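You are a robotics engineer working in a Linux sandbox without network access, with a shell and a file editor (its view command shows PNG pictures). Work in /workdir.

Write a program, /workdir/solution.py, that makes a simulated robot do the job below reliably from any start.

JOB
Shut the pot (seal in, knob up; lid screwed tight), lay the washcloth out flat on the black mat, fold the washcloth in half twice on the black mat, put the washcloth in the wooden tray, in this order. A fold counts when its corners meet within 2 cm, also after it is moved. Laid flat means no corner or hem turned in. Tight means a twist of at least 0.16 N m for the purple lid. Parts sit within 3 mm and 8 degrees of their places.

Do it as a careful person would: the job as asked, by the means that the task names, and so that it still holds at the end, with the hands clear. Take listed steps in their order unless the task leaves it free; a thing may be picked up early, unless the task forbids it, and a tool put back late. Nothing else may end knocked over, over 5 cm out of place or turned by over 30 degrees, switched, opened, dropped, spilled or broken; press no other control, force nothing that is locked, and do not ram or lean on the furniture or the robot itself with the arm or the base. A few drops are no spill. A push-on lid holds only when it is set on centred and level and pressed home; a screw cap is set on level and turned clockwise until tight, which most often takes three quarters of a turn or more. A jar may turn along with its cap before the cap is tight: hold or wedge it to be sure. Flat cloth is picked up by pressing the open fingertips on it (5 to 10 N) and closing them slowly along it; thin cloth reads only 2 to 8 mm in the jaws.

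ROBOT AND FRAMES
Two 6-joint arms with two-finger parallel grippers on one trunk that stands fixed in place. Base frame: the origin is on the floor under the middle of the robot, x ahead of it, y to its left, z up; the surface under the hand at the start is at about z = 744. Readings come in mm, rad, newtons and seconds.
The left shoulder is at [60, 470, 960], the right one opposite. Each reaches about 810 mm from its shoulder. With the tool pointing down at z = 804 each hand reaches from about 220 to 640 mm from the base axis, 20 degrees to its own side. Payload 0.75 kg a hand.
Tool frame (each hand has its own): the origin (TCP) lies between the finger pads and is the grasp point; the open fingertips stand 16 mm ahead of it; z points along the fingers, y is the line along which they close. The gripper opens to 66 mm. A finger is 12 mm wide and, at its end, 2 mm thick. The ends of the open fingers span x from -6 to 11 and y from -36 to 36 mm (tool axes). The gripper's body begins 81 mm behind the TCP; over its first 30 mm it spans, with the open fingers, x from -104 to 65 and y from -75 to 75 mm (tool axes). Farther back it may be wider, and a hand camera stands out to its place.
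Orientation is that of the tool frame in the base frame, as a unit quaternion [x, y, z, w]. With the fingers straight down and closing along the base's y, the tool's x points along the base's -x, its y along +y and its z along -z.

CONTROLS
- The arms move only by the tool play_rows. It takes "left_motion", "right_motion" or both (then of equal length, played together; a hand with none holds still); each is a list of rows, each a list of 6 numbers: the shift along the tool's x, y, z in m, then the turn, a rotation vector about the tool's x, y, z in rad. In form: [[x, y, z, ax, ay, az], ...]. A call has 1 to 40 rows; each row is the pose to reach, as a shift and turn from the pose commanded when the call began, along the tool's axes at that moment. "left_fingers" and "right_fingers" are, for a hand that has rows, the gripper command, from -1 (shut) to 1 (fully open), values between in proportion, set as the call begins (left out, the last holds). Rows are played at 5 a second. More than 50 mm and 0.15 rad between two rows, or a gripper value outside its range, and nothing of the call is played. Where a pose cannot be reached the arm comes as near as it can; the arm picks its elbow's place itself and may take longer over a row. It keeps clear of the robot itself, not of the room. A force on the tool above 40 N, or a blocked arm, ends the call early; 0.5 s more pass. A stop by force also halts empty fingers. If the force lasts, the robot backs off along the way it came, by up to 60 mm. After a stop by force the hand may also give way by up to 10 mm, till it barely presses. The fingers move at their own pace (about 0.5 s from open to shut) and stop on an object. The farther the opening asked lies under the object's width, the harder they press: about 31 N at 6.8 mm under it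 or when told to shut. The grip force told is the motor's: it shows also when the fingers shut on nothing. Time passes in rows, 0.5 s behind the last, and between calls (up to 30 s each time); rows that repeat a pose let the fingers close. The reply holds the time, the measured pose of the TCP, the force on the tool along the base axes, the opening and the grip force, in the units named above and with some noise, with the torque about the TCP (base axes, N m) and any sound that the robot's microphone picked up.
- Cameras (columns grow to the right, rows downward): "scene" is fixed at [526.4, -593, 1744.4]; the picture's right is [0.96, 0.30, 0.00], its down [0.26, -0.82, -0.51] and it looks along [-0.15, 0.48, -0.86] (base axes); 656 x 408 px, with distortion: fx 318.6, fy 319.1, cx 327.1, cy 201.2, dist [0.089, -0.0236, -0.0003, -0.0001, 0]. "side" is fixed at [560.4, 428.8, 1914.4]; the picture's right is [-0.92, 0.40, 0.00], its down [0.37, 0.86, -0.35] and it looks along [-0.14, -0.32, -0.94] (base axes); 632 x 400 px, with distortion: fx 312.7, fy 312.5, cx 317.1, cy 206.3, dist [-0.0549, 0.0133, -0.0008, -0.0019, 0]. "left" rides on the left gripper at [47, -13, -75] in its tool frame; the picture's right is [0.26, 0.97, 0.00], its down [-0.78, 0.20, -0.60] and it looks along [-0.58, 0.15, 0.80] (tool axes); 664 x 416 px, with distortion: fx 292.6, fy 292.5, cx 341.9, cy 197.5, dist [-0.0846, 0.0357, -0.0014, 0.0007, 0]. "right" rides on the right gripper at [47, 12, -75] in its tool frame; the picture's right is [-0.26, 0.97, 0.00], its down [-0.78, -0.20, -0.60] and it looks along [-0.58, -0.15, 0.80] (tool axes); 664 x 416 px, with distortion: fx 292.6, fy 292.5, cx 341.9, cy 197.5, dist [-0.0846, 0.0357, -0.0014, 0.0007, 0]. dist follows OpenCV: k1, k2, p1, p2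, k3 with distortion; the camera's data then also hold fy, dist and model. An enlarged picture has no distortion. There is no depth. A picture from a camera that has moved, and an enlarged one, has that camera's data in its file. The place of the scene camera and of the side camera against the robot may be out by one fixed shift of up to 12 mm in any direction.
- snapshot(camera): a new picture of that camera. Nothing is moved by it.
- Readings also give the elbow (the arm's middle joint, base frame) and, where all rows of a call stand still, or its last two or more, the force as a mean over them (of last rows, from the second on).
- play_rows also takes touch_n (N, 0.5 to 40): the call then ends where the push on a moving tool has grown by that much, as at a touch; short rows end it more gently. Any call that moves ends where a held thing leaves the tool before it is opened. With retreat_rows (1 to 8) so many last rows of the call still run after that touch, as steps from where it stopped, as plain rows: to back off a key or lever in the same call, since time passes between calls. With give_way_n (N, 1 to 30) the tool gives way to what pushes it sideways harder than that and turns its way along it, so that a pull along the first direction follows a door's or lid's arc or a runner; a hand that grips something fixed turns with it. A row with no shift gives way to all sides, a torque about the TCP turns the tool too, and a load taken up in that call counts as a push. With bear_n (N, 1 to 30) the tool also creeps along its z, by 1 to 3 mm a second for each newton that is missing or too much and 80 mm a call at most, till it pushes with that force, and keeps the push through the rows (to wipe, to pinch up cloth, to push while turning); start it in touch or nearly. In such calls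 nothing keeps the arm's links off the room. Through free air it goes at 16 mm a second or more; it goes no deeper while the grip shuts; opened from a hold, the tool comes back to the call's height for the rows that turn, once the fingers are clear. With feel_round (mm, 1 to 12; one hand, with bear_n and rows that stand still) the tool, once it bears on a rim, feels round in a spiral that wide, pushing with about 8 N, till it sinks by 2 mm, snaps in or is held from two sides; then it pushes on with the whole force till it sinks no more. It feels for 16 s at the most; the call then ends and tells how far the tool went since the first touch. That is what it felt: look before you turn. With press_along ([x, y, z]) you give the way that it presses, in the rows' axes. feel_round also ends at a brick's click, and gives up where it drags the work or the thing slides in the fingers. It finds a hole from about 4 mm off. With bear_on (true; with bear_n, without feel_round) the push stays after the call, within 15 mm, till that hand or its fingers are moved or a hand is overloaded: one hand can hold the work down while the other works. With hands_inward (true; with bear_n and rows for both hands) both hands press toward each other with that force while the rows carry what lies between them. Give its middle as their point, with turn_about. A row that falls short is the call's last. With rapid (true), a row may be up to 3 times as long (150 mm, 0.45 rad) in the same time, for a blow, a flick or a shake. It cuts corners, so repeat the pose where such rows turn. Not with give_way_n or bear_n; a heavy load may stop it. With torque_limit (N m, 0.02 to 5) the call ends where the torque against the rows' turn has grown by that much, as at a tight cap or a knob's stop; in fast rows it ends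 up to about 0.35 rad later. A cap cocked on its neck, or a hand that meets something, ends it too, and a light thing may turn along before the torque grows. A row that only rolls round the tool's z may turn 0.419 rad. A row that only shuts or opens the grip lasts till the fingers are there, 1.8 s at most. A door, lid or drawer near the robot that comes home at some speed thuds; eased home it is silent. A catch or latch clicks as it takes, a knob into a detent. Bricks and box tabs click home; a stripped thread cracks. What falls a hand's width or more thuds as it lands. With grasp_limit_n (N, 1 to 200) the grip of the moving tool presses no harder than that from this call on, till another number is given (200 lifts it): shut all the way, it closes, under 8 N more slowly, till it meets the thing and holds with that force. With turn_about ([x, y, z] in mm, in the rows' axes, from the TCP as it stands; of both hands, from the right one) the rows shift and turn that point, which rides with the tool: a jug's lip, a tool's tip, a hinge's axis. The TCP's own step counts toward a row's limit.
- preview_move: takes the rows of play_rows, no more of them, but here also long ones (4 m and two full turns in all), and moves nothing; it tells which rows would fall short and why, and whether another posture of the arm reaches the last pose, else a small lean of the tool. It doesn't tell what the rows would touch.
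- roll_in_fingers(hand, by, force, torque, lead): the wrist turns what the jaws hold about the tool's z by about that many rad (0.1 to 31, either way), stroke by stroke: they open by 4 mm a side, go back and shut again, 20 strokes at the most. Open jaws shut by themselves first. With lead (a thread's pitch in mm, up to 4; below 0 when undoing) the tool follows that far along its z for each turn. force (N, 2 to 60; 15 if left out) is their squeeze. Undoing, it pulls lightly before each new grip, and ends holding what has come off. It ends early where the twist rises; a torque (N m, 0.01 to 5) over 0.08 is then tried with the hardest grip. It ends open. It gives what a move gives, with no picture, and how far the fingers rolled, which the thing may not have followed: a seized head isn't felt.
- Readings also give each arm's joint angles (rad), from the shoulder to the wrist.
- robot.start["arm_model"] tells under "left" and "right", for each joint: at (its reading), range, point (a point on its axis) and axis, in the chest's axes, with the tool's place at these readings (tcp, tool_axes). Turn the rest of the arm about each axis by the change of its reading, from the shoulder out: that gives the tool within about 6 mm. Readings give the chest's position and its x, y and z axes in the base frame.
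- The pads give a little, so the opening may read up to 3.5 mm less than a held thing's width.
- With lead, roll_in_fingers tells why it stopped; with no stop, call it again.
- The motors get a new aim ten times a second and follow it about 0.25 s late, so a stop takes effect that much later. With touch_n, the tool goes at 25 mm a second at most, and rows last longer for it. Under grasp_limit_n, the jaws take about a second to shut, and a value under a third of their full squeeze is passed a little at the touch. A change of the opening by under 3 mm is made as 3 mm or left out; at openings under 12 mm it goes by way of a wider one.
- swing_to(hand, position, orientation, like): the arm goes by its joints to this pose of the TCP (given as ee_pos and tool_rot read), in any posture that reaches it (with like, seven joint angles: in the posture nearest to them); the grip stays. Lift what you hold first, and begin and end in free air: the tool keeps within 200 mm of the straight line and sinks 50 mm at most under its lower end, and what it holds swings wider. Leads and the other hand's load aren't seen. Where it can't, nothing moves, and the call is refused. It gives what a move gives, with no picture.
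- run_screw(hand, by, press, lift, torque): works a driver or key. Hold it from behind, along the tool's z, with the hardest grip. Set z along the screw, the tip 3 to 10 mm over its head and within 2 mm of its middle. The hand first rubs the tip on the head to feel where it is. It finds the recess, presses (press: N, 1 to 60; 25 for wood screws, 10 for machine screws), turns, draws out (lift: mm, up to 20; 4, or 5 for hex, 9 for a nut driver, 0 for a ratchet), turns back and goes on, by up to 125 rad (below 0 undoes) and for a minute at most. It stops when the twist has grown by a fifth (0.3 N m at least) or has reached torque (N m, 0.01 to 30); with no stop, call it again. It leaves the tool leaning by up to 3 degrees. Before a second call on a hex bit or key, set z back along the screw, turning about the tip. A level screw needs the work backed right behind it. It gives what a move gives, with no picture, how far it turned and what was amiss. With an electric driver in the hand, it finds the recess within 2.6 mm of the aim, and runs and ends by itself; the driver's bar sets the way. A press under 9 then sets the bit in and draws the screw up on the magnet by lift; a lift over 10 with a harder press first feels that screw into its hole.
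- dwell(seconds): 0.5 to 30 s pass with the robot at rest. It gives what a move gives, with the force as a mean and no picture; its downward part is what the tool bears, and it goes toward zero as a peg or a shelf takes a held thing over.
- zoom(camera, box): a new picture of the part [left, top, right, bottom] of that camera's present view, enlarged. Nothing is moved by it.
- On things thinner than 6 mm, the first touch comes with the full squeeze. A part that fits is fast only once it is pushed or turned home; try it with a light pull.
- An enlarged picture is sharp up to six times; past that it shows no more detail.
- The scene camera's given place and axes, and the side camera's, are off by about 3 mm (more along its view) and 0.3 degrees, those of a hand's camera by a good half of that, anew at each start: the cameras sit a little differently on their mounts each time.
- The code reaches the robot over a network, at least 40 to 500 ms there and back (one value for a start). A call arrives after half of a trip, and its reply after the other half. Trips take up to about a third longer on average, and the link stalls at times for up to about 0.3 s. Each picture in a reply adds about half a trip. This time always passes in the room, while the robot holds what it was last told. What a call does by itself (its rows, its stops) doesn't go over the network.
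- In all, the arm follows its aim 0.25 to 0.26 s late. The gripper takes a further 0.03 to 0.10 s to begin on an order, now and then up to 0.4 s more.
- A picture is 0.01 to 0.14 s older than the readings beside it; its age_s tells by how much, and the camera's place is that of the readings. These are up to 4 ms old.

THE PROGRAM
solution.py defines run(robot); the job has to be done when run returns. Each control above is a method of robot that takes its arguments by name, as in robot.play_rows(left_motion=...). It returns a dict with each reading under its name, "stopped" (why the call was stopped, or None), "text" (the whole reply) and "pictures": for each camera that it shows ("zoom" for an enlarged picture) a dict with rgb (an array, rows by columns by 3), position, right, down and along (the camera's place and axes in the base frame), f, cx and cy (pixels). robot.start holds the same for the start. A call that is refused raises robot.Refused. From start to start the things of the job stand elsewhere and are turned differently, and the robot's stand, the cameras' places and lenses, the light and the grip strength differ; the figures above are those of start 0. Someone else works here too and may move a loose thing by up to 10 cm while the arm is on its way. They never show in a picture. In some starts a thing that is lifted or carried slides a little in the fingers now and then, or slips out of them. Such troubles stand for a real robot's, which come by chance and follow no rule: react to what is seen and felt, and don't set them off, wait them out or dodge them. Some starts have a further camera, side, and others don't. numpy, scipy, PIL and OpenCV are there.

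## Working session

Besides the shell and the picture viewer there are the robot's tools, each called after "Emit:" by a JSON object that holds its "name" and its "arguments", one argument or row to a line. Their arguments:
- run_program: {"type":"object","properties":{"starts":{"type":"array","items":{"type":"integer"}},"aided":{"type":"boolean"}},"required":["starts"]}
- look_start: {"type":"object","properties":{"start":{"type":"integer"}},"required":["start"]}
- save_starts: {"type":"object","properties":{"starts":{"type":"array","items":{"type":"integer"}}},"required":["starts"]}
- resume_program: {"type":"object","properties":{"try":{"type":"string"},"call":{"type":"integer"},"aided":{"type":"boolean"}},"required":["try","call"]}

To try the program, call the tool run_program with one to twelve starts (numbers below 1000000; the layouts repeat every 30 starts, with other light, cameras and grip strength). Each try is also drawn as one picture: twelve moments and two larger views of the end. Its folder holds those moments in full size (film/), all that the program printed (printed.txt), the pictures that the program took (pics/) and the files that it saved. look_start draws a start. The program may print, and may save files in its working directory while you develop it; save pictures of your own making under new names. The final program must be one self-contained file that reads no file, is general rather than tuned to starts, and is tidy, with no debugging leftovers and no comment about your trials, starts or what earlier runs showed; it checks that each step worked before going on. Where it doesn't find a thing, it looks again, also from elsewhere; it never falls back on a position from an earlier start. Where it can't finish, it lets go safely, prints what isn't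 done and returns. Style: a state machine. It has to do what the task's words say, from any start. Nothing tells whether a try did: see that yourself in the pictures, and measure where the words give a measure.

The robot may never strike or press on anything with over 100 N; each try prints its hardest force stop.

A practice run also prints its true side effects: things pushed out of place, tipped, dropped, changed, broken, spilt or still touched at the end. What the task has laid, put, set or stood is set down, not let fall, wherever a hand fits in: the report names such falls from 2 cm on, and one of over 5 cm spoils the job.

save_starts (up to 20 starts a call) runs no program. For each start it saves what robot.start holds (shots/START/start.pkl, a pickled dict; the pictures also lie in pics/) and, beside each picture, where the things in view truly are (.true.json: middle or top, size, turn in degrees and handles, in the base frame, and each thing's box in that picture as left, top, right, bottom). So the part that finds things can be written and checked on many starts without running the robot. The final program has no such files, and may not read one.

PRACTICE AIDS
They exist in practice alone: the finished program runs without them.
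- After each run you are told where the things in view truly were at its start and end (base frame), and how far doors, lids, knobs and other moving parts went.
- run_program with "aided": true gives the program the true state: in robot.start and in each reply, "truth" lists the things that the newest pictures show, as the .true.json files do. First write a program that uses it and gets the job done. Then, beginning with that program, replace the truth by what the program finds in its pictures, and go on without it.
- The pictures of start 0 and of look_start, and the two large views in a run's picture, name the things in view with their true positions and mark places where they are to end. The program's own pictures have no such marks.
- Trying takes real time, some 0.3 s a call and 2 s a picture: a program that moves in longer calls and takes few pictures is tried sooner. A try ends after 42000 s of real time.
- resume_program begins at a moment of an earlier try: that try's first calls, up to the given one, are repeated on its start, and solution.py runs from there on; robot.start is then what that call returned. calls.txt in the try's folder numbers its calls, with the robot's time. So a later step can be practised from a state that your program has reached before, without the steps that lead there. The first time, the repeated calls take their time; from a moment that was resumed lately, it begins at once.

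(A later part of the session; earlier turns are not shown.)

Emit:
{"name": "run_program", "arguments": {
  "starts": [0,1,3,6,8,9,12,14],
  "aided": true
}}

```text
start 0: the program crashed; ended at 57 s after 33 calls; force stops 0; side effects: none; picture: runs/008_start0/film.png
truly, at the start (base frame, mm): body butter pot middle [329.0, 371.0, 766.0], turned -95.0 degrees; white seal middle [410.0, 619.0, 746.0], turned 43.0 degrees; purple lid middle [315.0, 464.0, 750.0], turned -130.0 degrees; washcloth middle [557.0, 480.0, 757.0], its own corners [[566.0, 472.0, 741.0], [602.0, 387.0, 741.0], [498.0, 544.0, 741.0], [534.0, 624.0, 746.0]], 30% lying open; black mat top [490.0, 50.0, 744.0], turned -90.0 degrees; cloth tray top [495.0, -363.0, 746.0], turned -90.0 degrees
truly, at the end (base frame, mm): body butter pot middle [329.0, 371.0, 766.0], turned -95.0 degrees; white seal middle [410.0, 619.0, 746.0], turned 43.0 degrees; purple lid middle [315.0, 464.0, 750.0], turned -130.0 degrees; washcloth middle [519.0, 184.0, 765.0], its own corners [[468.0, 132.0, 756.0], [543.0, 100.0, 764.0], [404.0, 150.0, 748.0], [466.0, 151.0, 745.0]], 23% lying open; black mat top [490.0, 50.0, 744.0], turned -90.0 degrees; cloth tray top [495.0, -363.0, 746.0], turned -90.0 degrees; wooden tray middle [495.0, -363.0, 754.0], turned -90.0 degrees
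Traceback (most recent call last):
  File "solution.py", line 734, in run
    pinch2(rig,{R:pinch_pose(R,at_height(q+8*n,745),bearing(t),1.2)},opening=36)
    ~~~~~~^^^^^^^^^^^^^^^^^^^^^^^^^^^^^^^^^^^^^^^^^^^^^^^^^^^^^^^^^^^^^^^^^^^^^^
  File "solution.py", line 690, in pinch2
    rig.move({a:[within_reach(a,P.shifted([0,0,90])),P.shifted([0,0,20]),P.shifted([0,0,8])] for a,P in goals.items()},openings={a:opening for a in goals})
                                ^^^^^^^^^
AttributeError: 'NoneType' object has no attribute 'shifted'

start 1: the program crashed; ended at 52 s after 32 calls; force stops 0; side effects: none; picture: runs/008_start1/film.png
truly, at the start (base frame, mm): body butter pot middle [445.0, 289.0, 766.0], turned -64.0 degrees; white seal middle [361.0, 307.0, 746.0], turned -175.0 degrees; purple lid middle [412.0, 507.0, 750.0], turned -92.0 degrees; washcloth middle [627.0, 368.0, 763.0], its own corners [[663.0, 378.0, 741.0], [699.0, 279.0, 749.0], [511.0, 372.0, 741.0], [567.0, 477.0, 741.0]], 26% lying open; black mat top [540.0, 0.0, 744.0], turned -90.0 degrees; cloth tray top [532.0, -413.0, 746.0], turned -75.0 degrees
truly, at the end (base frame, mm): body butter pot middle [445.0, 289.0, 766.0], turned -64.0 degrees; white seal middle [361.0, 307.0, 746.0], turned -175.0 degrees; purple lid middle [412.0, 507.0, 750.0], turned -92.0 degrees; washcloth middle [629.0, 373.0, 758.0], its own corners [[663.0, 390.0, 741.0], [728.0, 299.0, 745.0], [510.0, 356.0, 741.0], [563.0, 478.0, 741.0]], 27% lying open; black mat top [540.0, 0.0, 744.0], turned -90.0 degrees; cloth tray top [532.0, -413.0, 746.0], turned -75.0 degrees
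Traceback (most recent call last):
  File "solution.py", line 731, in run
    v=watch(rig,[L,R],mat.centre); i,d1,d2=tailcorner(v,head)
  File "solution.py", line 688, in watch
    return ClothView(Plan(target,(280,320),2),P)
  File "solution.py", line 605, in __init__
    contour = max(contours, key=cv2.contourArea)
ValueError: max() iterable argument is empty

start 3: the program crashed; ended at 52 s after 33 calls; force stops 0; side effects: none; picture: runs/008_start3/film.png
truly, at the start (base frame, mm): body butter pot middle [446.0, 355.0, 766.0], turned 69.0 degrees; white seal middle [415.0, 537.0, 746.0], turned -52.0 degrees; purple lid middle [506.0, 480.0, 751.0], turned 1.0 degrees; washcloth middle [615.0, 383.0, 757.0], its own corners [[627.0, 353.0, 745.0], [673.0, 286.0, 741.0], [544.0, 415.0, 745.0], [616.0, 527.0, 743.0]], 33% lying open; black mat top [590.0, 0.0, 744.0], turned -90.0 degrees; cloth tray top [541.0, -382.0, 746.0], turned -90.0 degrees
truly, at the end (base frame, mm): body butter pot middle [446.0, 355.0, 766.0], turned 69.0 degrees; white seal middle [415.0, 537.0, 746.0], turned -52.0 degrees; purple lid middle [506.0, 480.0, 750.0], turned 1.0 degrees; washcloth middle [592.0, 99.0, 755.0], its own corners [[542.0, -3.0, 758.0], [662.0, 109.0, 747.0], [543.0, 66.0, 763.0], [507.0, -3.0, 745.0]], 30% lying open; black mat top [590.0, 0.0, 744.0], turned -90.0 degrees; cloth tray top [541.0, -382.0, 746.0], turned -90.0 degrees; wooden tray middle [541.0, -382.0, 754.0], turned -90.0 degrees
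Traceback (most recent call last):
  File "solution.py", line 734, in run
    pinch2(rig,{R:pinch_pose(R,at_height(q+8*n,745),bearing(t),1.2)},opening=36)
    ~~~~~~^^^^^^^^^^^^^^^^^^^^^^^^^^^^^^^^^^^^^^^^^^^^^^^^^^^^^^^^^^^^^^^^^^^^^^
  File "solution.py", line 690, in pinch2
    rig.move({a:[within_reach(a,P.shifted([0,0,90])),P.shifted([0,0,20]),P.shifted([0,0,8])] for a,P in goals.items()},openings={a:opening for a in goals})
                                ^^^^^^^^^
AttributeError: 'NoneType' object has no attribute 'shifted'

start 6: the program crashed; ended at 34 s after 26 calls; force stops 0; side effects: washcloth is still touched; picture: runs/008_start6/film.png
truly, at the start (base frame, mm): body butter pot middle [339.0, 287.0, 766.0], turned 37.0 degrees; white seal middle [325.0, 370.0, 746.0], turned 32.0 degrees; purple lid middle [331.0, 462.0, 750.0], turned 60.0 degrees; washcloth middle [572.0, 396.0, 761.0], its own corners [[605.0, 395.0, 743.0], [622.0, 312.0, 747.0], [533.0, 378.0, 741.0], [511.0, 536.0, 752.0]], 26% lying open; black mat top [490.0, 0.0, 744.0], turned -90.0 degrees; cloth tray top [465.0, -400.0, 746.0], turned -85.0 degrees
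truly, at the end (base frame, mm): body butter pot middle [339.0, 287.0, 766.0], turned 37.0 degrees; white seal middle [325.0, 370.0, 746.0], turned 32.0 degrees; purple lid middle [331.0, 462.0, 750.0], turned 60.0 degrees; washcloth middle [579.0, 390.0, 756.0], its own corners [[620.0, 380.0, 752.0], [627.0, 309.0, 741.0], [537.0, 376.0, 741.0], [537.0, 540.0, 751.0]], 25% lying open; black mat top [490.0, 0.0, 744.0], turned -90.0 degrees; cloth tray top [465.0, -400.0, 746.0], turned -85.0 degrees; wooden tray middle [465.0, -400.0, 754.0], turned -85.0 degrees
Traceback (most recent call last):
  File "solution.py", line 446, in call
    self.reply = getattr(self.robot, control)(**arguments)
                 ~~~~~~~~~~~~~~~~~~~~~~~~~~~~^^^^^^^^^^^^^
Refused: row 1 steps farther than a row can; nothing moved

The above exception was the direct cause of the following exception:

Traceback (most recent call last):
  File "solution.py", line 730, in run
    trail(rig,mat,L,v.middle); head=L.pose.tip; release(rig,[L])
    ~~~~~^^^^^^^^^^^^^^^^^^^^
  File "solution.py", line 711, in trail
    lead(rig,{a:[(t+[0,0,40],a.yaw)]+seg(t+[0,0,40],U,a.yaw,a.yaw,4)+seg(U,S,a.yaw,y,4)},speed=200,rest=3)
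    ~~~~^^^^^^^^^^^^^^^^^^^^^^^^^^^^^^^^^^^^^^^^^^^^^^^^^^^^^^^^^^^^^^^^^^^^^^^^^^^^^^^^^^^^^^^^^^^^^^^^^^
  File "solution.py", line 704, in lead
    rig.move(goals,speed=speed,**kw)
    ~~~~~~~~^^^^^^^^^^^^^^^^^^^^^^^^
  File "solution.py", line 484, in move
    return self.play({arm: path + path[-1:] * rest for arm, path in paths.items()}, **options)
           ~~~~~~~~~^^^^^^^^^^^^^^^^^^^^^^^^^^^^^^^^^^^^^^^^^^^^^^^^^^^^^^^^^^^^^^^^^^^^^^^^^^
  File "solution.py", line 465, in play
    stopped = self.call("play_rows", **arguments)["stopped"]
              ~~~~~~~~~^^^^^^^^^^^^^^^^^^^^^^^^^^
  File "solution.py", line 448, in call
    raise Trouble(f"{control} was refused: {refusal}") from refusal
<run_path>.Trouble: play_rows was refused: row 1 steps farther than a row can; nothing moved

start 8: the program crashed; ended at 60 s after 37 calls; force stops 0; side effects: washcloth is still touched; picture: runs/008_start8/film.png
truly, at the start (base frame, mm): body butter pot middle [383.0, 267.0, 766.0], turned -100.0 degrees; white seal middle [280.0, 385.0, 746.0], turned -117.0 degrees; purple lid middle [347.0, 530.0, 750.0], turned -71.0 degrees; washcloth middle [474.0, 392.0, 758.0], its own corners [[512.0, 395.0, 743.0], [551.0, 297.0, 748.0], [422.0, 443.0, 741.0], [424.0, 530.0, 748.0]], 29% lying open; black mat top [440.0, 0.0, 744.0], turned -90.0 degrees; cloth tray top [482.0, -371.0, 746.0], turned -93.0 degrees
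truly, at the end (base frame, mm): body butter pot middle [383.0, 267.0, 766.0], turned -100.0 degrees; white seal middle [280.0, 385.0, 746.0], turned -117.0 degrees; purple lid middle [347.0, 530.0, 750.0], turned -71.0 degrees; washcloth middle [423.0, 83.0, 752.0], its own corners [[411.0, -20.0, 747.0], [525.0, 146.0, 745.0], [374.0, 30.0, 766.0], [321.0, -25.0, 745.0]], 45% lying open; black mat top [440.0, 0.0, 744.0], turned -90.0 degrees; cloth tray top [482.0, -371.0, 746.0], turned -93.0 degrees
Traceback (most recent call last):
  File "solution.py", line 446, in call
    self.reply = getattr(self.robot, control)(**arguments)
                 ~~~~~~~~~~~~~~~~~~~~~~~~~~~~^^^^^^^^^^^^^
Refused: row 1 steps farther than a row can; nothing moved

The above exception was the direct cause of the following exception:

Traceback (most recent call last):
  File "solution.py", line 735, in run
    trail(rig,mat,R,v.middle); head=R.pose.tip
    ~~~~~^^^^^^^^^^^^^^^^^^^^
  File "solution.py", line 711, in trail
    lead(rig,{a:[(t+[0,0,40],a.yaw)]+seg(t+[0,0,40],U,a.yaw,a.yaw,4)+seg(U,S,a.yaw,y,4)},speed=200,rest=3)
    ~~~~^^^^^^^^^^^^^^^^^^^^^^^^^^^^^^^^^^^^^^^^^^^^^^^^^^^^^^^^^^^^^^^^^^^^^^^^^^^^^^^^^^^^^^^^^^^^^^^^^^
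  File "solution.py", line 704, in lead
    rig.move(goals,speed=speed,**kw)
    ~~~~~~~~^^^^^^^^^^^^^^^^^^^^^^^^
  File "solution.py", line 484, in move
    return self.play({arm: path + path[-1:] * rest for arm, path in paths.items()}, **options)
           ~~~~~~~~~^^^^^^^^^^^^^^^^^^^^^^^^^^^^^^^^^^^^^^^^^^^^^^^^^^^^^^^^^^^^^^^^^^^^^^^^^^
  File "solution.py", line 465, in play
    stopped = self.call("play_rows", **arguments)["stopped"]
              ~~~~~~~~~^^^^^^^^^^^^^^^^^^^^^^^^^^
  File "solution.py", line 448, in call
    raise Trouble(f"{control} was refused: {refusal}") from refusal
<run_path>.Trouble: play_rows was refused: row 1 steps farther than a row can; nothing moved

start 9: the program ran to its end; ended at 106 s after 51 calls; force stops 0; side effects: none; picture: runs/008_start9/film.png
truly, at the start (base frame, mm): body butter pot middle [306.0, 319.0, 766.0], turned -93.0 degrees; white seal middle [394.0, 351.0, 746.0], turned 6.0 degrees; purple lid middle [368.0, 487.0, 750.0], turned 169.0 degrees; washcloth middle [550.0, 413.0, 762.0], its own corners [[563.0, 410.0, 741.0], [593.0, 322.0, 746.0], [496.0, 465.0, 741.0], [568.0, 547.0, 744.0]], 24% lying open; black mat top [490.0, 50.0, 744.0], turned -90.0 degrees; cloth tray top [534.0, -301.0, 746.0], turned -90.0 degrees
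truly, at the end (base frame, mm): body butter pot middle [306.0, 319.0, 766.0], turned -93.0 degrees; white seal middle [394.0, 351.0, 746.0], turned 6.0 degrees; purple lid middle [368.0, 487.0, 750.0], turned 169.0 degrees; washcloth middle [443.0, 223.0, 761.0], its own corners [[562.0, 210.0, 749.0], [399.0, 223.0, 745.0], [365.0, 142.0, 770.0], [422.0, 273.0, 745.0]], 30% lying open; black mat top [490.0, 50.0, 744.0], turned -90.0 degrees; cloth tray top [534.0, -301.0, 746.0], turned -90.0 degrees; wooden tray middle [534.0, -301.0, 754.0], turned -90.0 degrees

start 12: the program crashed; ended at 38 s after 26 calls; force stops 0; side effects: washcloth is still touched; picture: runs/008_start12/film.png
truly, at the start (base frame, mm): body butter pot middle [391.0, 278.0, 766.0], turned 90.0 degrees; white seal middle [386.0, 436.0, 746.0], turned -82.0 degrees; purple lid middle [470.0, 508.0, 750.0], turned -61.0 degrees; washcloth middle [575.0, 326.0, 755.0], its own corners [[622.0, 331.0, 745.0], [620.0, 248.0, 741.0], [535.0, 310.0, 741.0], [547.0, 486.0, 742.0]], 36% lying open; black mat top [540.0, 0.0, 744.0], turned -90.0 degrees; cloth tray top [584.0, -380.0, 746.0], turned -85.0 degrees
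truly, at the end (base frame, mm): body butter pot middle [391.0, 278.0, 766.0], turned 90.0 degrees; white seal middle [386.0, 436.0, 746.0], turned -82.0 degrees; purple lid middle [470.0, 508.0, 750.0], turned -61.0 degrees; washcloth middle [584.0, 324.0, 752.0], its own corners [[620.0, 330.0, 751.0], [624.0, 250.0, 741.0], [535.0, 310.0, 741.0], [582.0, 484.0, 742.0]], 35% lying open; black mat top [540.0, 0.0, 744.0], turned -90.0 degrees; cloth tray top [584.0, -380.0, 746.0], turned -85.0 degrees; wooden tray middle [584.0, -380.0, 754.0], turned -85.0 degrees
Traceback (most recent call last):
  File "solution.py", line 446, in call
    self.reply = getattr(self.robot, control)(**arguments)
                 ~~~~~~~~~~~~~~~~~~~~~~~~~~~~^^^^^^^^^^^^^
Refused: row 1 steps farther than a row can; nothing moved

The above exception was the direct cause of the following exception:

Traceback (most recent call last):
  File "solution.py", line 730, in run
    trail(rig,mat,L,v.middle); head=L.pose.tip; release(rig,[L])
    ~~~~~^^^^^^^^^^^^^^^^^^^^
  File "solution.py", line 711, in trail
    lead(rig,{a:[(t+[0,0,40],a.yaw)]+seg(t+[0,0,40],U,a.yaw,a.yaw,4)+seg(U,S,a.yaw,y,4)},speed=200,rest=3)
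    ~~~~^^^^^^^^^^^^^^^^^^^^^^^^^^^^^^^^^^^^^^^^^^^^^^^^^^^^^^^^^^^^^^^^^^^^^^^^^^^^^^^^^^^^^^^^^^^^^^^^^^
  File "solution.py", line 704, in lead
    rig.move(goals,speed=speed,**kw)
    ~~~~~~~~^^^^^^^^^^^^^^^^^^^^^^^^
  File "solution.py", line 484, in move
    return self.play({arm: path + path[-1:] * rest for arm, path in paths.items()}, **options)
           ~~~~~~~~~^^^^^^^^^^^^^^^^^^^^^^^^^^^^^^^^^^^^^^^^^^^^^^^^^^^^^^^^^^^^^^^^^^^^^^^^^^
  File "solution.py", line 465, in play
    stopped = self.call("play_rows", **arguments)["stopped"]
              ~~~~~~~~~^^^^^^^^^^^^^^^^^^^^^^^^^^
  File "solution.py", line 448, in call
    raise Trouble(f"{control} was refused: {refusal}") from refusal
<run_path>.Trouble: play_rows was refused: row 1 steps farther than a row can; nothing moved

start 14: the program crashed; ended at 30 s after 26 calls; force stops 0; side effects: washcloth is still touched; picture: runs/008_start14/film.png
truly, at the start (base frame, mm): body butter pot middle [339.0, 327.0, 766.0], turned -68.0 degrees; white seal middle [357.0, 444.0, 746.0], turned 83.0 degrees; purple lid middle [335.0, 545.0, 750.0], turned -18.0 degrees; washcloth middle [546.0, 432.0, 762.0], its own corners [[562.0, 430.0, 741.0], [601.0, 344.0, 741.0], [467.0, 466.0, 741.0], [480.0, 557.0, 742.0]], 26% lying open; black mat top [490.0, 50.0, 744.0], turned -90.0 degrees; cloth tray top [463.0, -355.0, 746.0], turned -90.0 degrees; wooden tray middle [463.0, -355.0, 754.0], turned -90.0 degrees
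truly, at the end (base frame, mm): body butter pot middle [339.0, 327.0, 766.0], turned -68.0 degrees; white seal middle [357.0, 444.0, 746.0], turned 83.0 degrees; purple lid middle [335.0, 545.0, 750.0], turned -18.0 degrees; washcloth middle [550.0, 432.0, 757.0], its own corners [[559.0, 434.0, 741.0], [601.0, 343.0, 741.0], [464.0, 453.0, 741.0], [482.0, 555.0, 743.0]], 25% lying open; black mat top [490.0, 50.0, 744.0], turned -90.0 degrees; cloth tray top [463.0, -355.0, 746.0], turned -90.0 degrees; wooden tray middle [463.0, -355.0, 754.0], turned -90.0 degrees
Traceback (most recent call last):
  File "solution.py", line 446, in call
    self.reply = getattr(self.robot, control)(**arguments)
                 ~~~~~~~~~~~~~~~~~~~~~~~~~~~~^^^^^^^^^^^^^
Refused: row 1 steps farther than a row can; nothing moved

The above exception was the direct cause of the following exception:

Traceback (most recent call last):
  File "solution.py", line 730, in run
    trail(rig,mat,L,v.middle); head=L.pose.tip; release(rig,[L])
    ~~~~~^^^^^^^^^^^^^^^^^^^^
  File "solution.py", line 711, in trail
    lead(rig,{a:[(t+[0,0,40],a.yaw)]+seg(t+[0,0,40],U,a.yaw,a.yaw,4)+seg(U,S,a.yaw,y,4)},speed=200,rest=3)
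    ~~~~^^^^^^^^^^^^^^^^^^^^^^^^^^^^^^^^^^^^^^^^^^^^^^^^^^^^^^^^^^^^^^^^^^^^^^^^^^^^^^^^^^^^^^^^^^^^^^^^^^
  File "solution.py", line 704, in lead
    rig.move(goals,speed=speed,**kw)
    ~~~~~~~~^^^^^^^^^^^^^^^^^^^^^^^^
  File "solution.py", line 484, in move
    return self.play({arm: path + path[-1:] * rest for arm, path in paths.items()}, **options)
           ~~~~~~~~~^^^^^^^^^^^^^^^^^^^^^^^^^^^^^^^^^^^^^^^^^^^^^^^^^^^^^^^^^^^^^^^^^^^^^^^^^^
  File "solution.py", line 465, in play
    stopped = self.call("play_rows", **arguments)["stopped"]
              ~~~~~~~~~^^^^^^^^^^^^^^^^^^^^^^^^^^
  File "solution.py", line 448, in call
    raise Trouble(f"{control} was refused: {refusal}") from refusal
<run_path>.Trouble: play_rows was refused: row 1 steps farther than a row can; nothing moved
```

```bash
cd /workdir; for d in runs/008_*; do echo $d; grep -E "tail|shut|real|stopped|W " $d/log.txt; done
```

```text
runs/008_start0
[25 36s] shut left tip [587.5 465.4 746.9] F [-4.6 -0.8  9.1] open 2.0
[32 54s] tail [391.6 153.9] angle 52.2 to head 18.21 len 194.84
[33 57s] real seconds 162.21
runs/008_start1
[25 34s] shut left tip [707.3 333.  746. ] F [-8.7  1.6  8.2] open 0.0
[32 52s] real seconds 91.75
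runs/008_start12
[25 37s] shut left tip [635.3 289.9 748.4] F [-6.2  2.   7.6] open 6.7
[25 37s] real seconds 94.65
runs/008_start14
[25 30s] shut left tip [620.3 389.1 740.3] F [-2.   0.5  4.6] open 0.0
[25 30s] real seconds 58.26
runs/008_start3
[25 32s] shut left tip [676.6 351.6 749.5] F [-1.2 -0.2  7.5] open 1.7
[32 50s] tail [508.8   3.8] angle 117.11 to head 74.21 len 254.91
[33 52s] real seconds 161.7
runs/008_start6
[25 33s] shut left tip [646.8 345.7 747.9] F [-6.6  0.9  7.6] open 2.2
[25 33s] real seconds 72.5
runs/008_start8
[25 33s] shut left tip [548.1 341.  743.7] F [-0.1 -1.1 11.3] open 5.5
[32 50s] tail [299.2 -24.5] angle 107.13 to head 56.2 len 308.63
[36 60s] shut right tip [305.9  57.7 747.3] F [1.3 0.6 8.2] open 1.9
[36 60s] real seconds 166.91
runs/008_start9
[25 37s] shut left tip [611.9 378.3 743.8] F [-3.4  0.8  8.4] open 1.7
[32 56s] tail [355.1 -25.2] angle 86.53 to head 25.23 len 343.45
[36 66s] shut right tip [347.4  60.2 747.7] F [-2.4 -6.3  6.4] open 0.0
[41 81s] tail [585.6 244. ] angle 50.17 to head 47.1 len 383.13
[44 89s] shut left tip [573.1 218.7 747.2] F [-6.1  2.2  8.8] open 2.2
[44 89s] W 346.22
[51 105s] real seconds 268.89
```

```bash
cd /workdir && ls -R src exp tools && cat mk show && wc -l src/* exp/*
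```

```text
exp:
base.py
c1.py
c2.py
cal.py
hyst.py
lib.py

src:
10_geometry.py
20_picture.py
30_arm.py
40_survey.py
60_clothview.py
65_clothmoves.py
dev.py

tools:
calfit.py
calfit2.py
calfit3.py
cam.py
camerr.py
hy.py
hy2.py
mont.py
summ.py
#!/bin/bash
# dev build: core + the given experiment files
cd /workdir; cat src/10_geometry.py src/dev.py src/[2-8]*.py "$@" > solution.py; python3 -m py_compile solution.py
#!/bin/bash
# show RUNDIR firstcall lastcall [cols] [scale] : montage of pictures
cd /workdir; f=$(ls $1/pics/*.png | awk -F/ -v a=$2 -v b=$3 '{n=$NF+0; if(n>=a&&n<=b)print}')
python3 tools/mont.py viz/a.png ${4:-4} ${5:-0.7} $f
  100 src/10_geometry.py
  177 src/20_picture.py
  219 src/30_arm.py
   43 src/40_survey.py
   54 src/60_clothview.py
   38 src/65_clothmoves.py
   26 src/dev.py
   26 exp/base.py
   18 exp/c1.py
   64 exp/c2.py
   17 exp/cal.py
   18 exp/hyst.py
   72 exp/lib.py
  872 total
```

```bash
cd /workdir && cat src/10_geometry.py src/20_picture.py
```

```text
"""Shut the pot, spread the washcloth on the mat, fold it twice and lay it in the tray.

Lengths are in mm and angles in rad. Places are in the base frame as the scene camera
shows it; each arm is calibrated into that frame by looking at the mat.
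"""
import cv2
import numpy as np
from scipy.optimize import least_squares
from scipy.spatial.transform import Rotation

LEFT, RIGHT = "left", "right"
UP = np.array([0.0, 0.0, 1.0])

MAT_Z = 744.0
TABLE_Z = 740.0
MAT_HALF = np.array([210.0, 215.0])

FINGER_TIP = 16.0
FULL_OPENING = 66.0


class Trouble(Exception):
    """A step did not work."""


def unit(v):
    v = np.asarray(v, float)
    return v / (np.linalg.norm(v, axis=-1, keepdims=True) + 1e-12)


def length(v):
    return float(np.linalg.norm(v))


def turn(rotation_vector):
    return cv2.Rodrigues(np.asarray(rotation_vector, float))[0]


def rotation_vector(matrix):
    return Rotation.from_matrix(matrix).as_rotvec()


def heading(angle):
    return np.array([np.cos(angle), np.sin(angle)])


def bearing(v):
    return float(np.arctan2(v[1], v[0]))


def across(v):
    return np.stack([-v[..., 1], v[..., 0]], axis=-1)


def wrap(angle, period=2 * np.pi):
    return (angle + period / 2) % period - period / 2


def at_height(xy, z):
    xy = np.asarray(xy, float)[..., :2]
    return np.concatenate([xy, np.broadcast_to(z, xy.shape[:-1])[..., None]], axis=-1)


def tool_axes(yaw, tilt=0.0, towards=None):
    """Fingers down, the camera looking along yaw; the tips then swung out by tilt."""
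    towards = yaw if towards is None else towards
    swing = turn(tilt * np.array([np.sin(towards), -np.cos(towards), 0.0]))
    return swing @ turn(yaw * UP) @ np.diag([-1.0, 1.0, -1.0])


class Pose:
    def __init__(self, p, R):
        self.p = np.array(p, float)
        self.R = np.array(R, float)

    def __matmul__(self, other):
        return Pose(self.p + self.R @ other.p, self.R @ other.R)

    def inverse(self):
        return Pose(-self.R.T @ self.p, self.R.T)

    def shifted(self, shift):
        return Pose(self.p + shift, self.R)

    def twisted(self, twist):
        """Turned about its own origin by twist[:3] and shifted by twist[3:], in base axes."""
        return Pose(self.p + twist[3:], turn(twist[:3]) @ self.R)

    def twist_to(self, other):
        return np.r_[rotation_vector(other.R @ self.R.T), other.p - self.p]

    @property
    def tip(self):
        return self.p + FINGER_TIP * self.R[:, 2]

    @staticmethod
    def with_tip(tip, R):
        return Pose(np.asarray(tip, float) - FINGER_TIP * R[:, 2], R)


class Picture:
    """A camera picture. Its colours are (blue, green, light) log ratios to the table's."""

    def __init__(self, data, table_colour=None):
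        self.rgb = np.asarray(data["rgb"])
        self.pose = Pose(data["position"], np.column_stack([data[k] for k in ("right", "down", "along")]))
        self.focal = np.array([data["f"], data.get("fy", data["f"])], float)
        self.centre = np.array([data["cx"], data["cy"]], float)
        self.distortion = np.array(data.get("dist", np.zeros(5)), float)
        self.size = np.array(self.rgb.shape[1::-1])
        smooth = cv2.GaussianBlur(self.rgb.astype(np.float32), (0, 0), 0.8) + 3
        red, green, blue = np.log(smooth).transpose(2, 0, 1)
        colour = np.dstack([blue - red, green - (red + blue) / 2, np.log(smooth.mean(axis=2))])
        if table_colour is None:
            lit = colour[colour[..., 2] > np.log(45)]
            table_colour = np.median(lit[lit[:, 0] > np.percentile(lit[:, 0], 98) - 0.15], axis=0)
        self.table_colour = table_colour
        self.colour = (colour - table_colour).astype(np.float32)

    def project(self, points, pose=None):
        """Pixels of base-frame points; far outside the picture for those out of view."""
        pose = pose or self.pose
        local = (np.asarray(points, float) - pose.p) @ pose.R
        depth = np.maximum(local[..., 2], 1e-3)
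        x, y = np.clip(local[..., 0] / depth, -2, 2), np.clip(local[..., 1] / depth, -2, 2)
        k1, k2, p1, p2, k3 = self.distortion
        r2 = x * x + y * y
        gain = np.maximum(1 + r2 * (k1 + r2 * (k2 + r2 * k3)), 0.7)
        bent = np.stack([x * gain + 2 * p1 * x * y + p2 * (r2 + 2 * x * x),
                         y * gain + 2 * p2 * x * y + p1 * (r2 + 2 * y * y)], axis=-1)
        return self.centre + self.focal * bent

    def rays(self, pixels):
        pixels = np.asarray(pixels, float)
        bent = ((pixels - self.centre) / self.focal).reshape(-1, 1, 2)
        straight = cv2.undistortPoints(bent, np.eye(3), self.distortion).reshape(pixels.shape)
        return unit(at_height(straight, 1.0) @ self.pose.R.T)

    def on_plane(self, pixels, z):
        rays = self.rays(pixels)
        return self.pose.p + rays * ((z - self.pose.p[2]) / np.minimum(rays[..., 2:], -1e-3))

    def holds(self, pixels, margin=0):
        return ((pixels >= margin) & (pixels <= self.size - 1 - margin)).all(axis=-1)

    def sample(self, pixels, image=None):
        """Colours at a two-dimensional array of pixels; NaN outside the picture."""
        image = self.colour if image is None else image
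        pixels = np.asarray(pixels, np.float32)
        return cv2.remap(image, pixels[..., 0], pixels[..., 1], cv2.INTER_LINEAR, borderValue=(np.nan,) * 4)


class Plan:
    """A level grid on which pictures are laid out as seen from above."""

    def __init__(self, centre, half, step):
        half = np.broadcast_to(half, 2)
        self.corner = np.asarray(centre, float)[:2] + half
        self.step = float(step)
        self.shape = tuple(np.round(2 * half / step).astype(int) + 1)
        rows, columns = np.indices(self.shape)
        self.xy = self.place(np.dstack([columns, rows]))

    def place(self, cells):
        return self.corner - self.step * np.asarray(cells, float)[..., ::-1]

    def cell(self, xy):
        return ((self.corner - np.asarray(xy, float)[..., :2]) / self.step)[..., ::-1]

    def draw(self, picture, z, image=None):
        return picture.sample(picture.project(at_height(self.xy, z)), image)


def is_table(colour):
    return (colour[..., 0] > -0.15) & (colour[..., 1] > -0.15) & (colour[..., 2] > -0.9)


def is_mat(colour):
    return (np.abs(colour[..., 0] + 0.34) < 0.15) & (np.abs(colour[..., 2] + 0.45) < 0.5)


class Mat:
    def __init__(self, centre, yaw=0.0):
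        self.centre = np.asarray(centre, float)
        self.yaw = float(yaw)
        self.axes = np.array([heading(yaw), across(heading(yaw))])

    def place(self, local):
        return self.centre + np.asarray(local, float) @ self.axes

    def local(self, xy):
        return (np.asarray(xy, float)[..., :2] - self.centre) @ self.axes.T

    def outline(self, per_side=40):
        """Points along the edge and the outward direction at each."""
        along = np.linspace(-0.96, 0.96, per_side)[:, None]
        normals = np.array([[1.0, 0], [-1, 0], [0, 1], [0, -1]])
        points = np.concatenate([(n + along * across(n)) * MAT_HALF for n in normals])
        return self.place(points), np.repeat(normals, per_side, axis=0) @ self.axes

    def match_edge(self, picture, reach):
        """Outline points that show as a step from mat to table within reach pixels."""
        points, outward = self.outline()
        facing = ((picture.pose.p[:2] - points) * outward).sum(axis=1) > 0
        points = at_height(points, np.where(facing, TABLE_Z, MAT_Z))
        pixels = picture.project(points)
        normals = across(unit(picture.project(points + at_height(across(outward), 0.0)) - pixels))
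        normals *= np.sign(((picture.project(points + at_height(outward, 0.0)) - pixels) * normals).sum(axis=1))[:, None]
        offsets = np.arange(-reach - 4, reach + 4.1, 0.5)
        colour = picture.sample(pixels[:, None] + normals[:, None] * offsets[:, None])
        mat, table, blue = is_mat(colour), is_table(colour), colour[..., 0]
        middle = (blue[:, :-16] + blue[:, 16:]) / 2
        before, after = blue[:, 8:-8] - middle, blue[:, 9:-7] - middle
        step = mat[:, :-16] & mat[:, 2:-14] & table[:, 14:-2] & table[:, 16:] & (before <= 0) & (after > 0)
        step &= blue[:, 16:] - blue[:, :-16] > 0.2
        nearest = np.argmin(np.where(step, np.abs(offsets[8:-8]), np.inf), axis=1)
        rows = np.flatnonzero(step.any(axis=1) & picture.holds(pixels, -reach))
        k = nearest[rows]
        offset = offsets[k + 8] + 0.5 * before[rows, k] / (before[rows, k] - after[rows, k])
        return EdgeMatch(picture, points[rows], pixels[rows] + normals[rows] * offset[:, None], normals[rows])


class EdgeMatch:
    def __init__(self, picture, points, pixels, normals):
        self.picture, self.points, self.pixels, self.normals = picture, points, pixels, normals

    def misses(self, pose):
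        return ((self.picture.project(self.points, pose) - self.pixels) * self.normals).sum(axis=1)


def robust_fit(misses, spread, start=None, scale=1.0, rounds=6):
    """Parameters, a priori 0 +- spread, that bring misses(parameters) to 0 but for outliers."""
    spread = np.asarray(spread, float)
    x = np.zeros(len(spread)) if start is None else start / spread
    for _ in range(rounds):
        r = misses(x * spread)
        jacobian = np.column_stack([(misses((x + d) * spread) - r) / 1e-3 for d in 1e-3 * np.eye(len(x))])
        step = np.zeros(len(x))
        for width in (8 * scale, 3 * scale, scale, scale):
            weighted = jacobian.T / (scale ** 2 * (1 + ((r + jacobian @ step) / width) ** 2))
            step = -np.linalg.solve(weighted @ jacobian + np.eye(len(x)), weighted @ r + x)
        x += step
        if np.abs(step).max() < 0.01:
            break
    return x * spread


def find_mat(picture):
    """The mat is the rectangle without table colour that has table colour all round."""
    plan = Plan([550, 0], [600, 700], 5)
    table = is_table(plan.draw(picture, MAT_Z)).astype(np.float32)

    def total(margin):
        size = (np.round((MAT_HALF + margin) / plan.step).astype(int) * 2 + 1)[::-1]
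        return cv2.boxFilter(table, -1, tuple(size), normalize=False, borderType=cv2.BORDER_CONSTANT)

    score = total(20) - 2 * total(0) - 0.3 * total(-20)
    score /= 8 * MAT_HALF.mean() * 20 / plan.step ** 2
    best = np.unravel_index(np.argmax(score), score.shape)
    if score[best] < 0.3:
        return None
    mat = Mat(plan.xy[best])
    for reach in (8, 4):
        match = mat.match_edge(picture, reach)
        if len(match.points) < 50:
            return None
        origin = at_height(mat.centre, 0.0)

        def misses(x):
            motion = Pose(origin + [x[0], x[1], 0], turn(x[2] * UP)) @ Pose(-origin, np.eye(3))
            return match.misses(motion.inverse() @ picture.pose)

        x = robust_fit(misses, [20, 20, 0.05])
        mat = Mat(mat.centre + x[:2], mat.yaw + x[2])
    return mat
```

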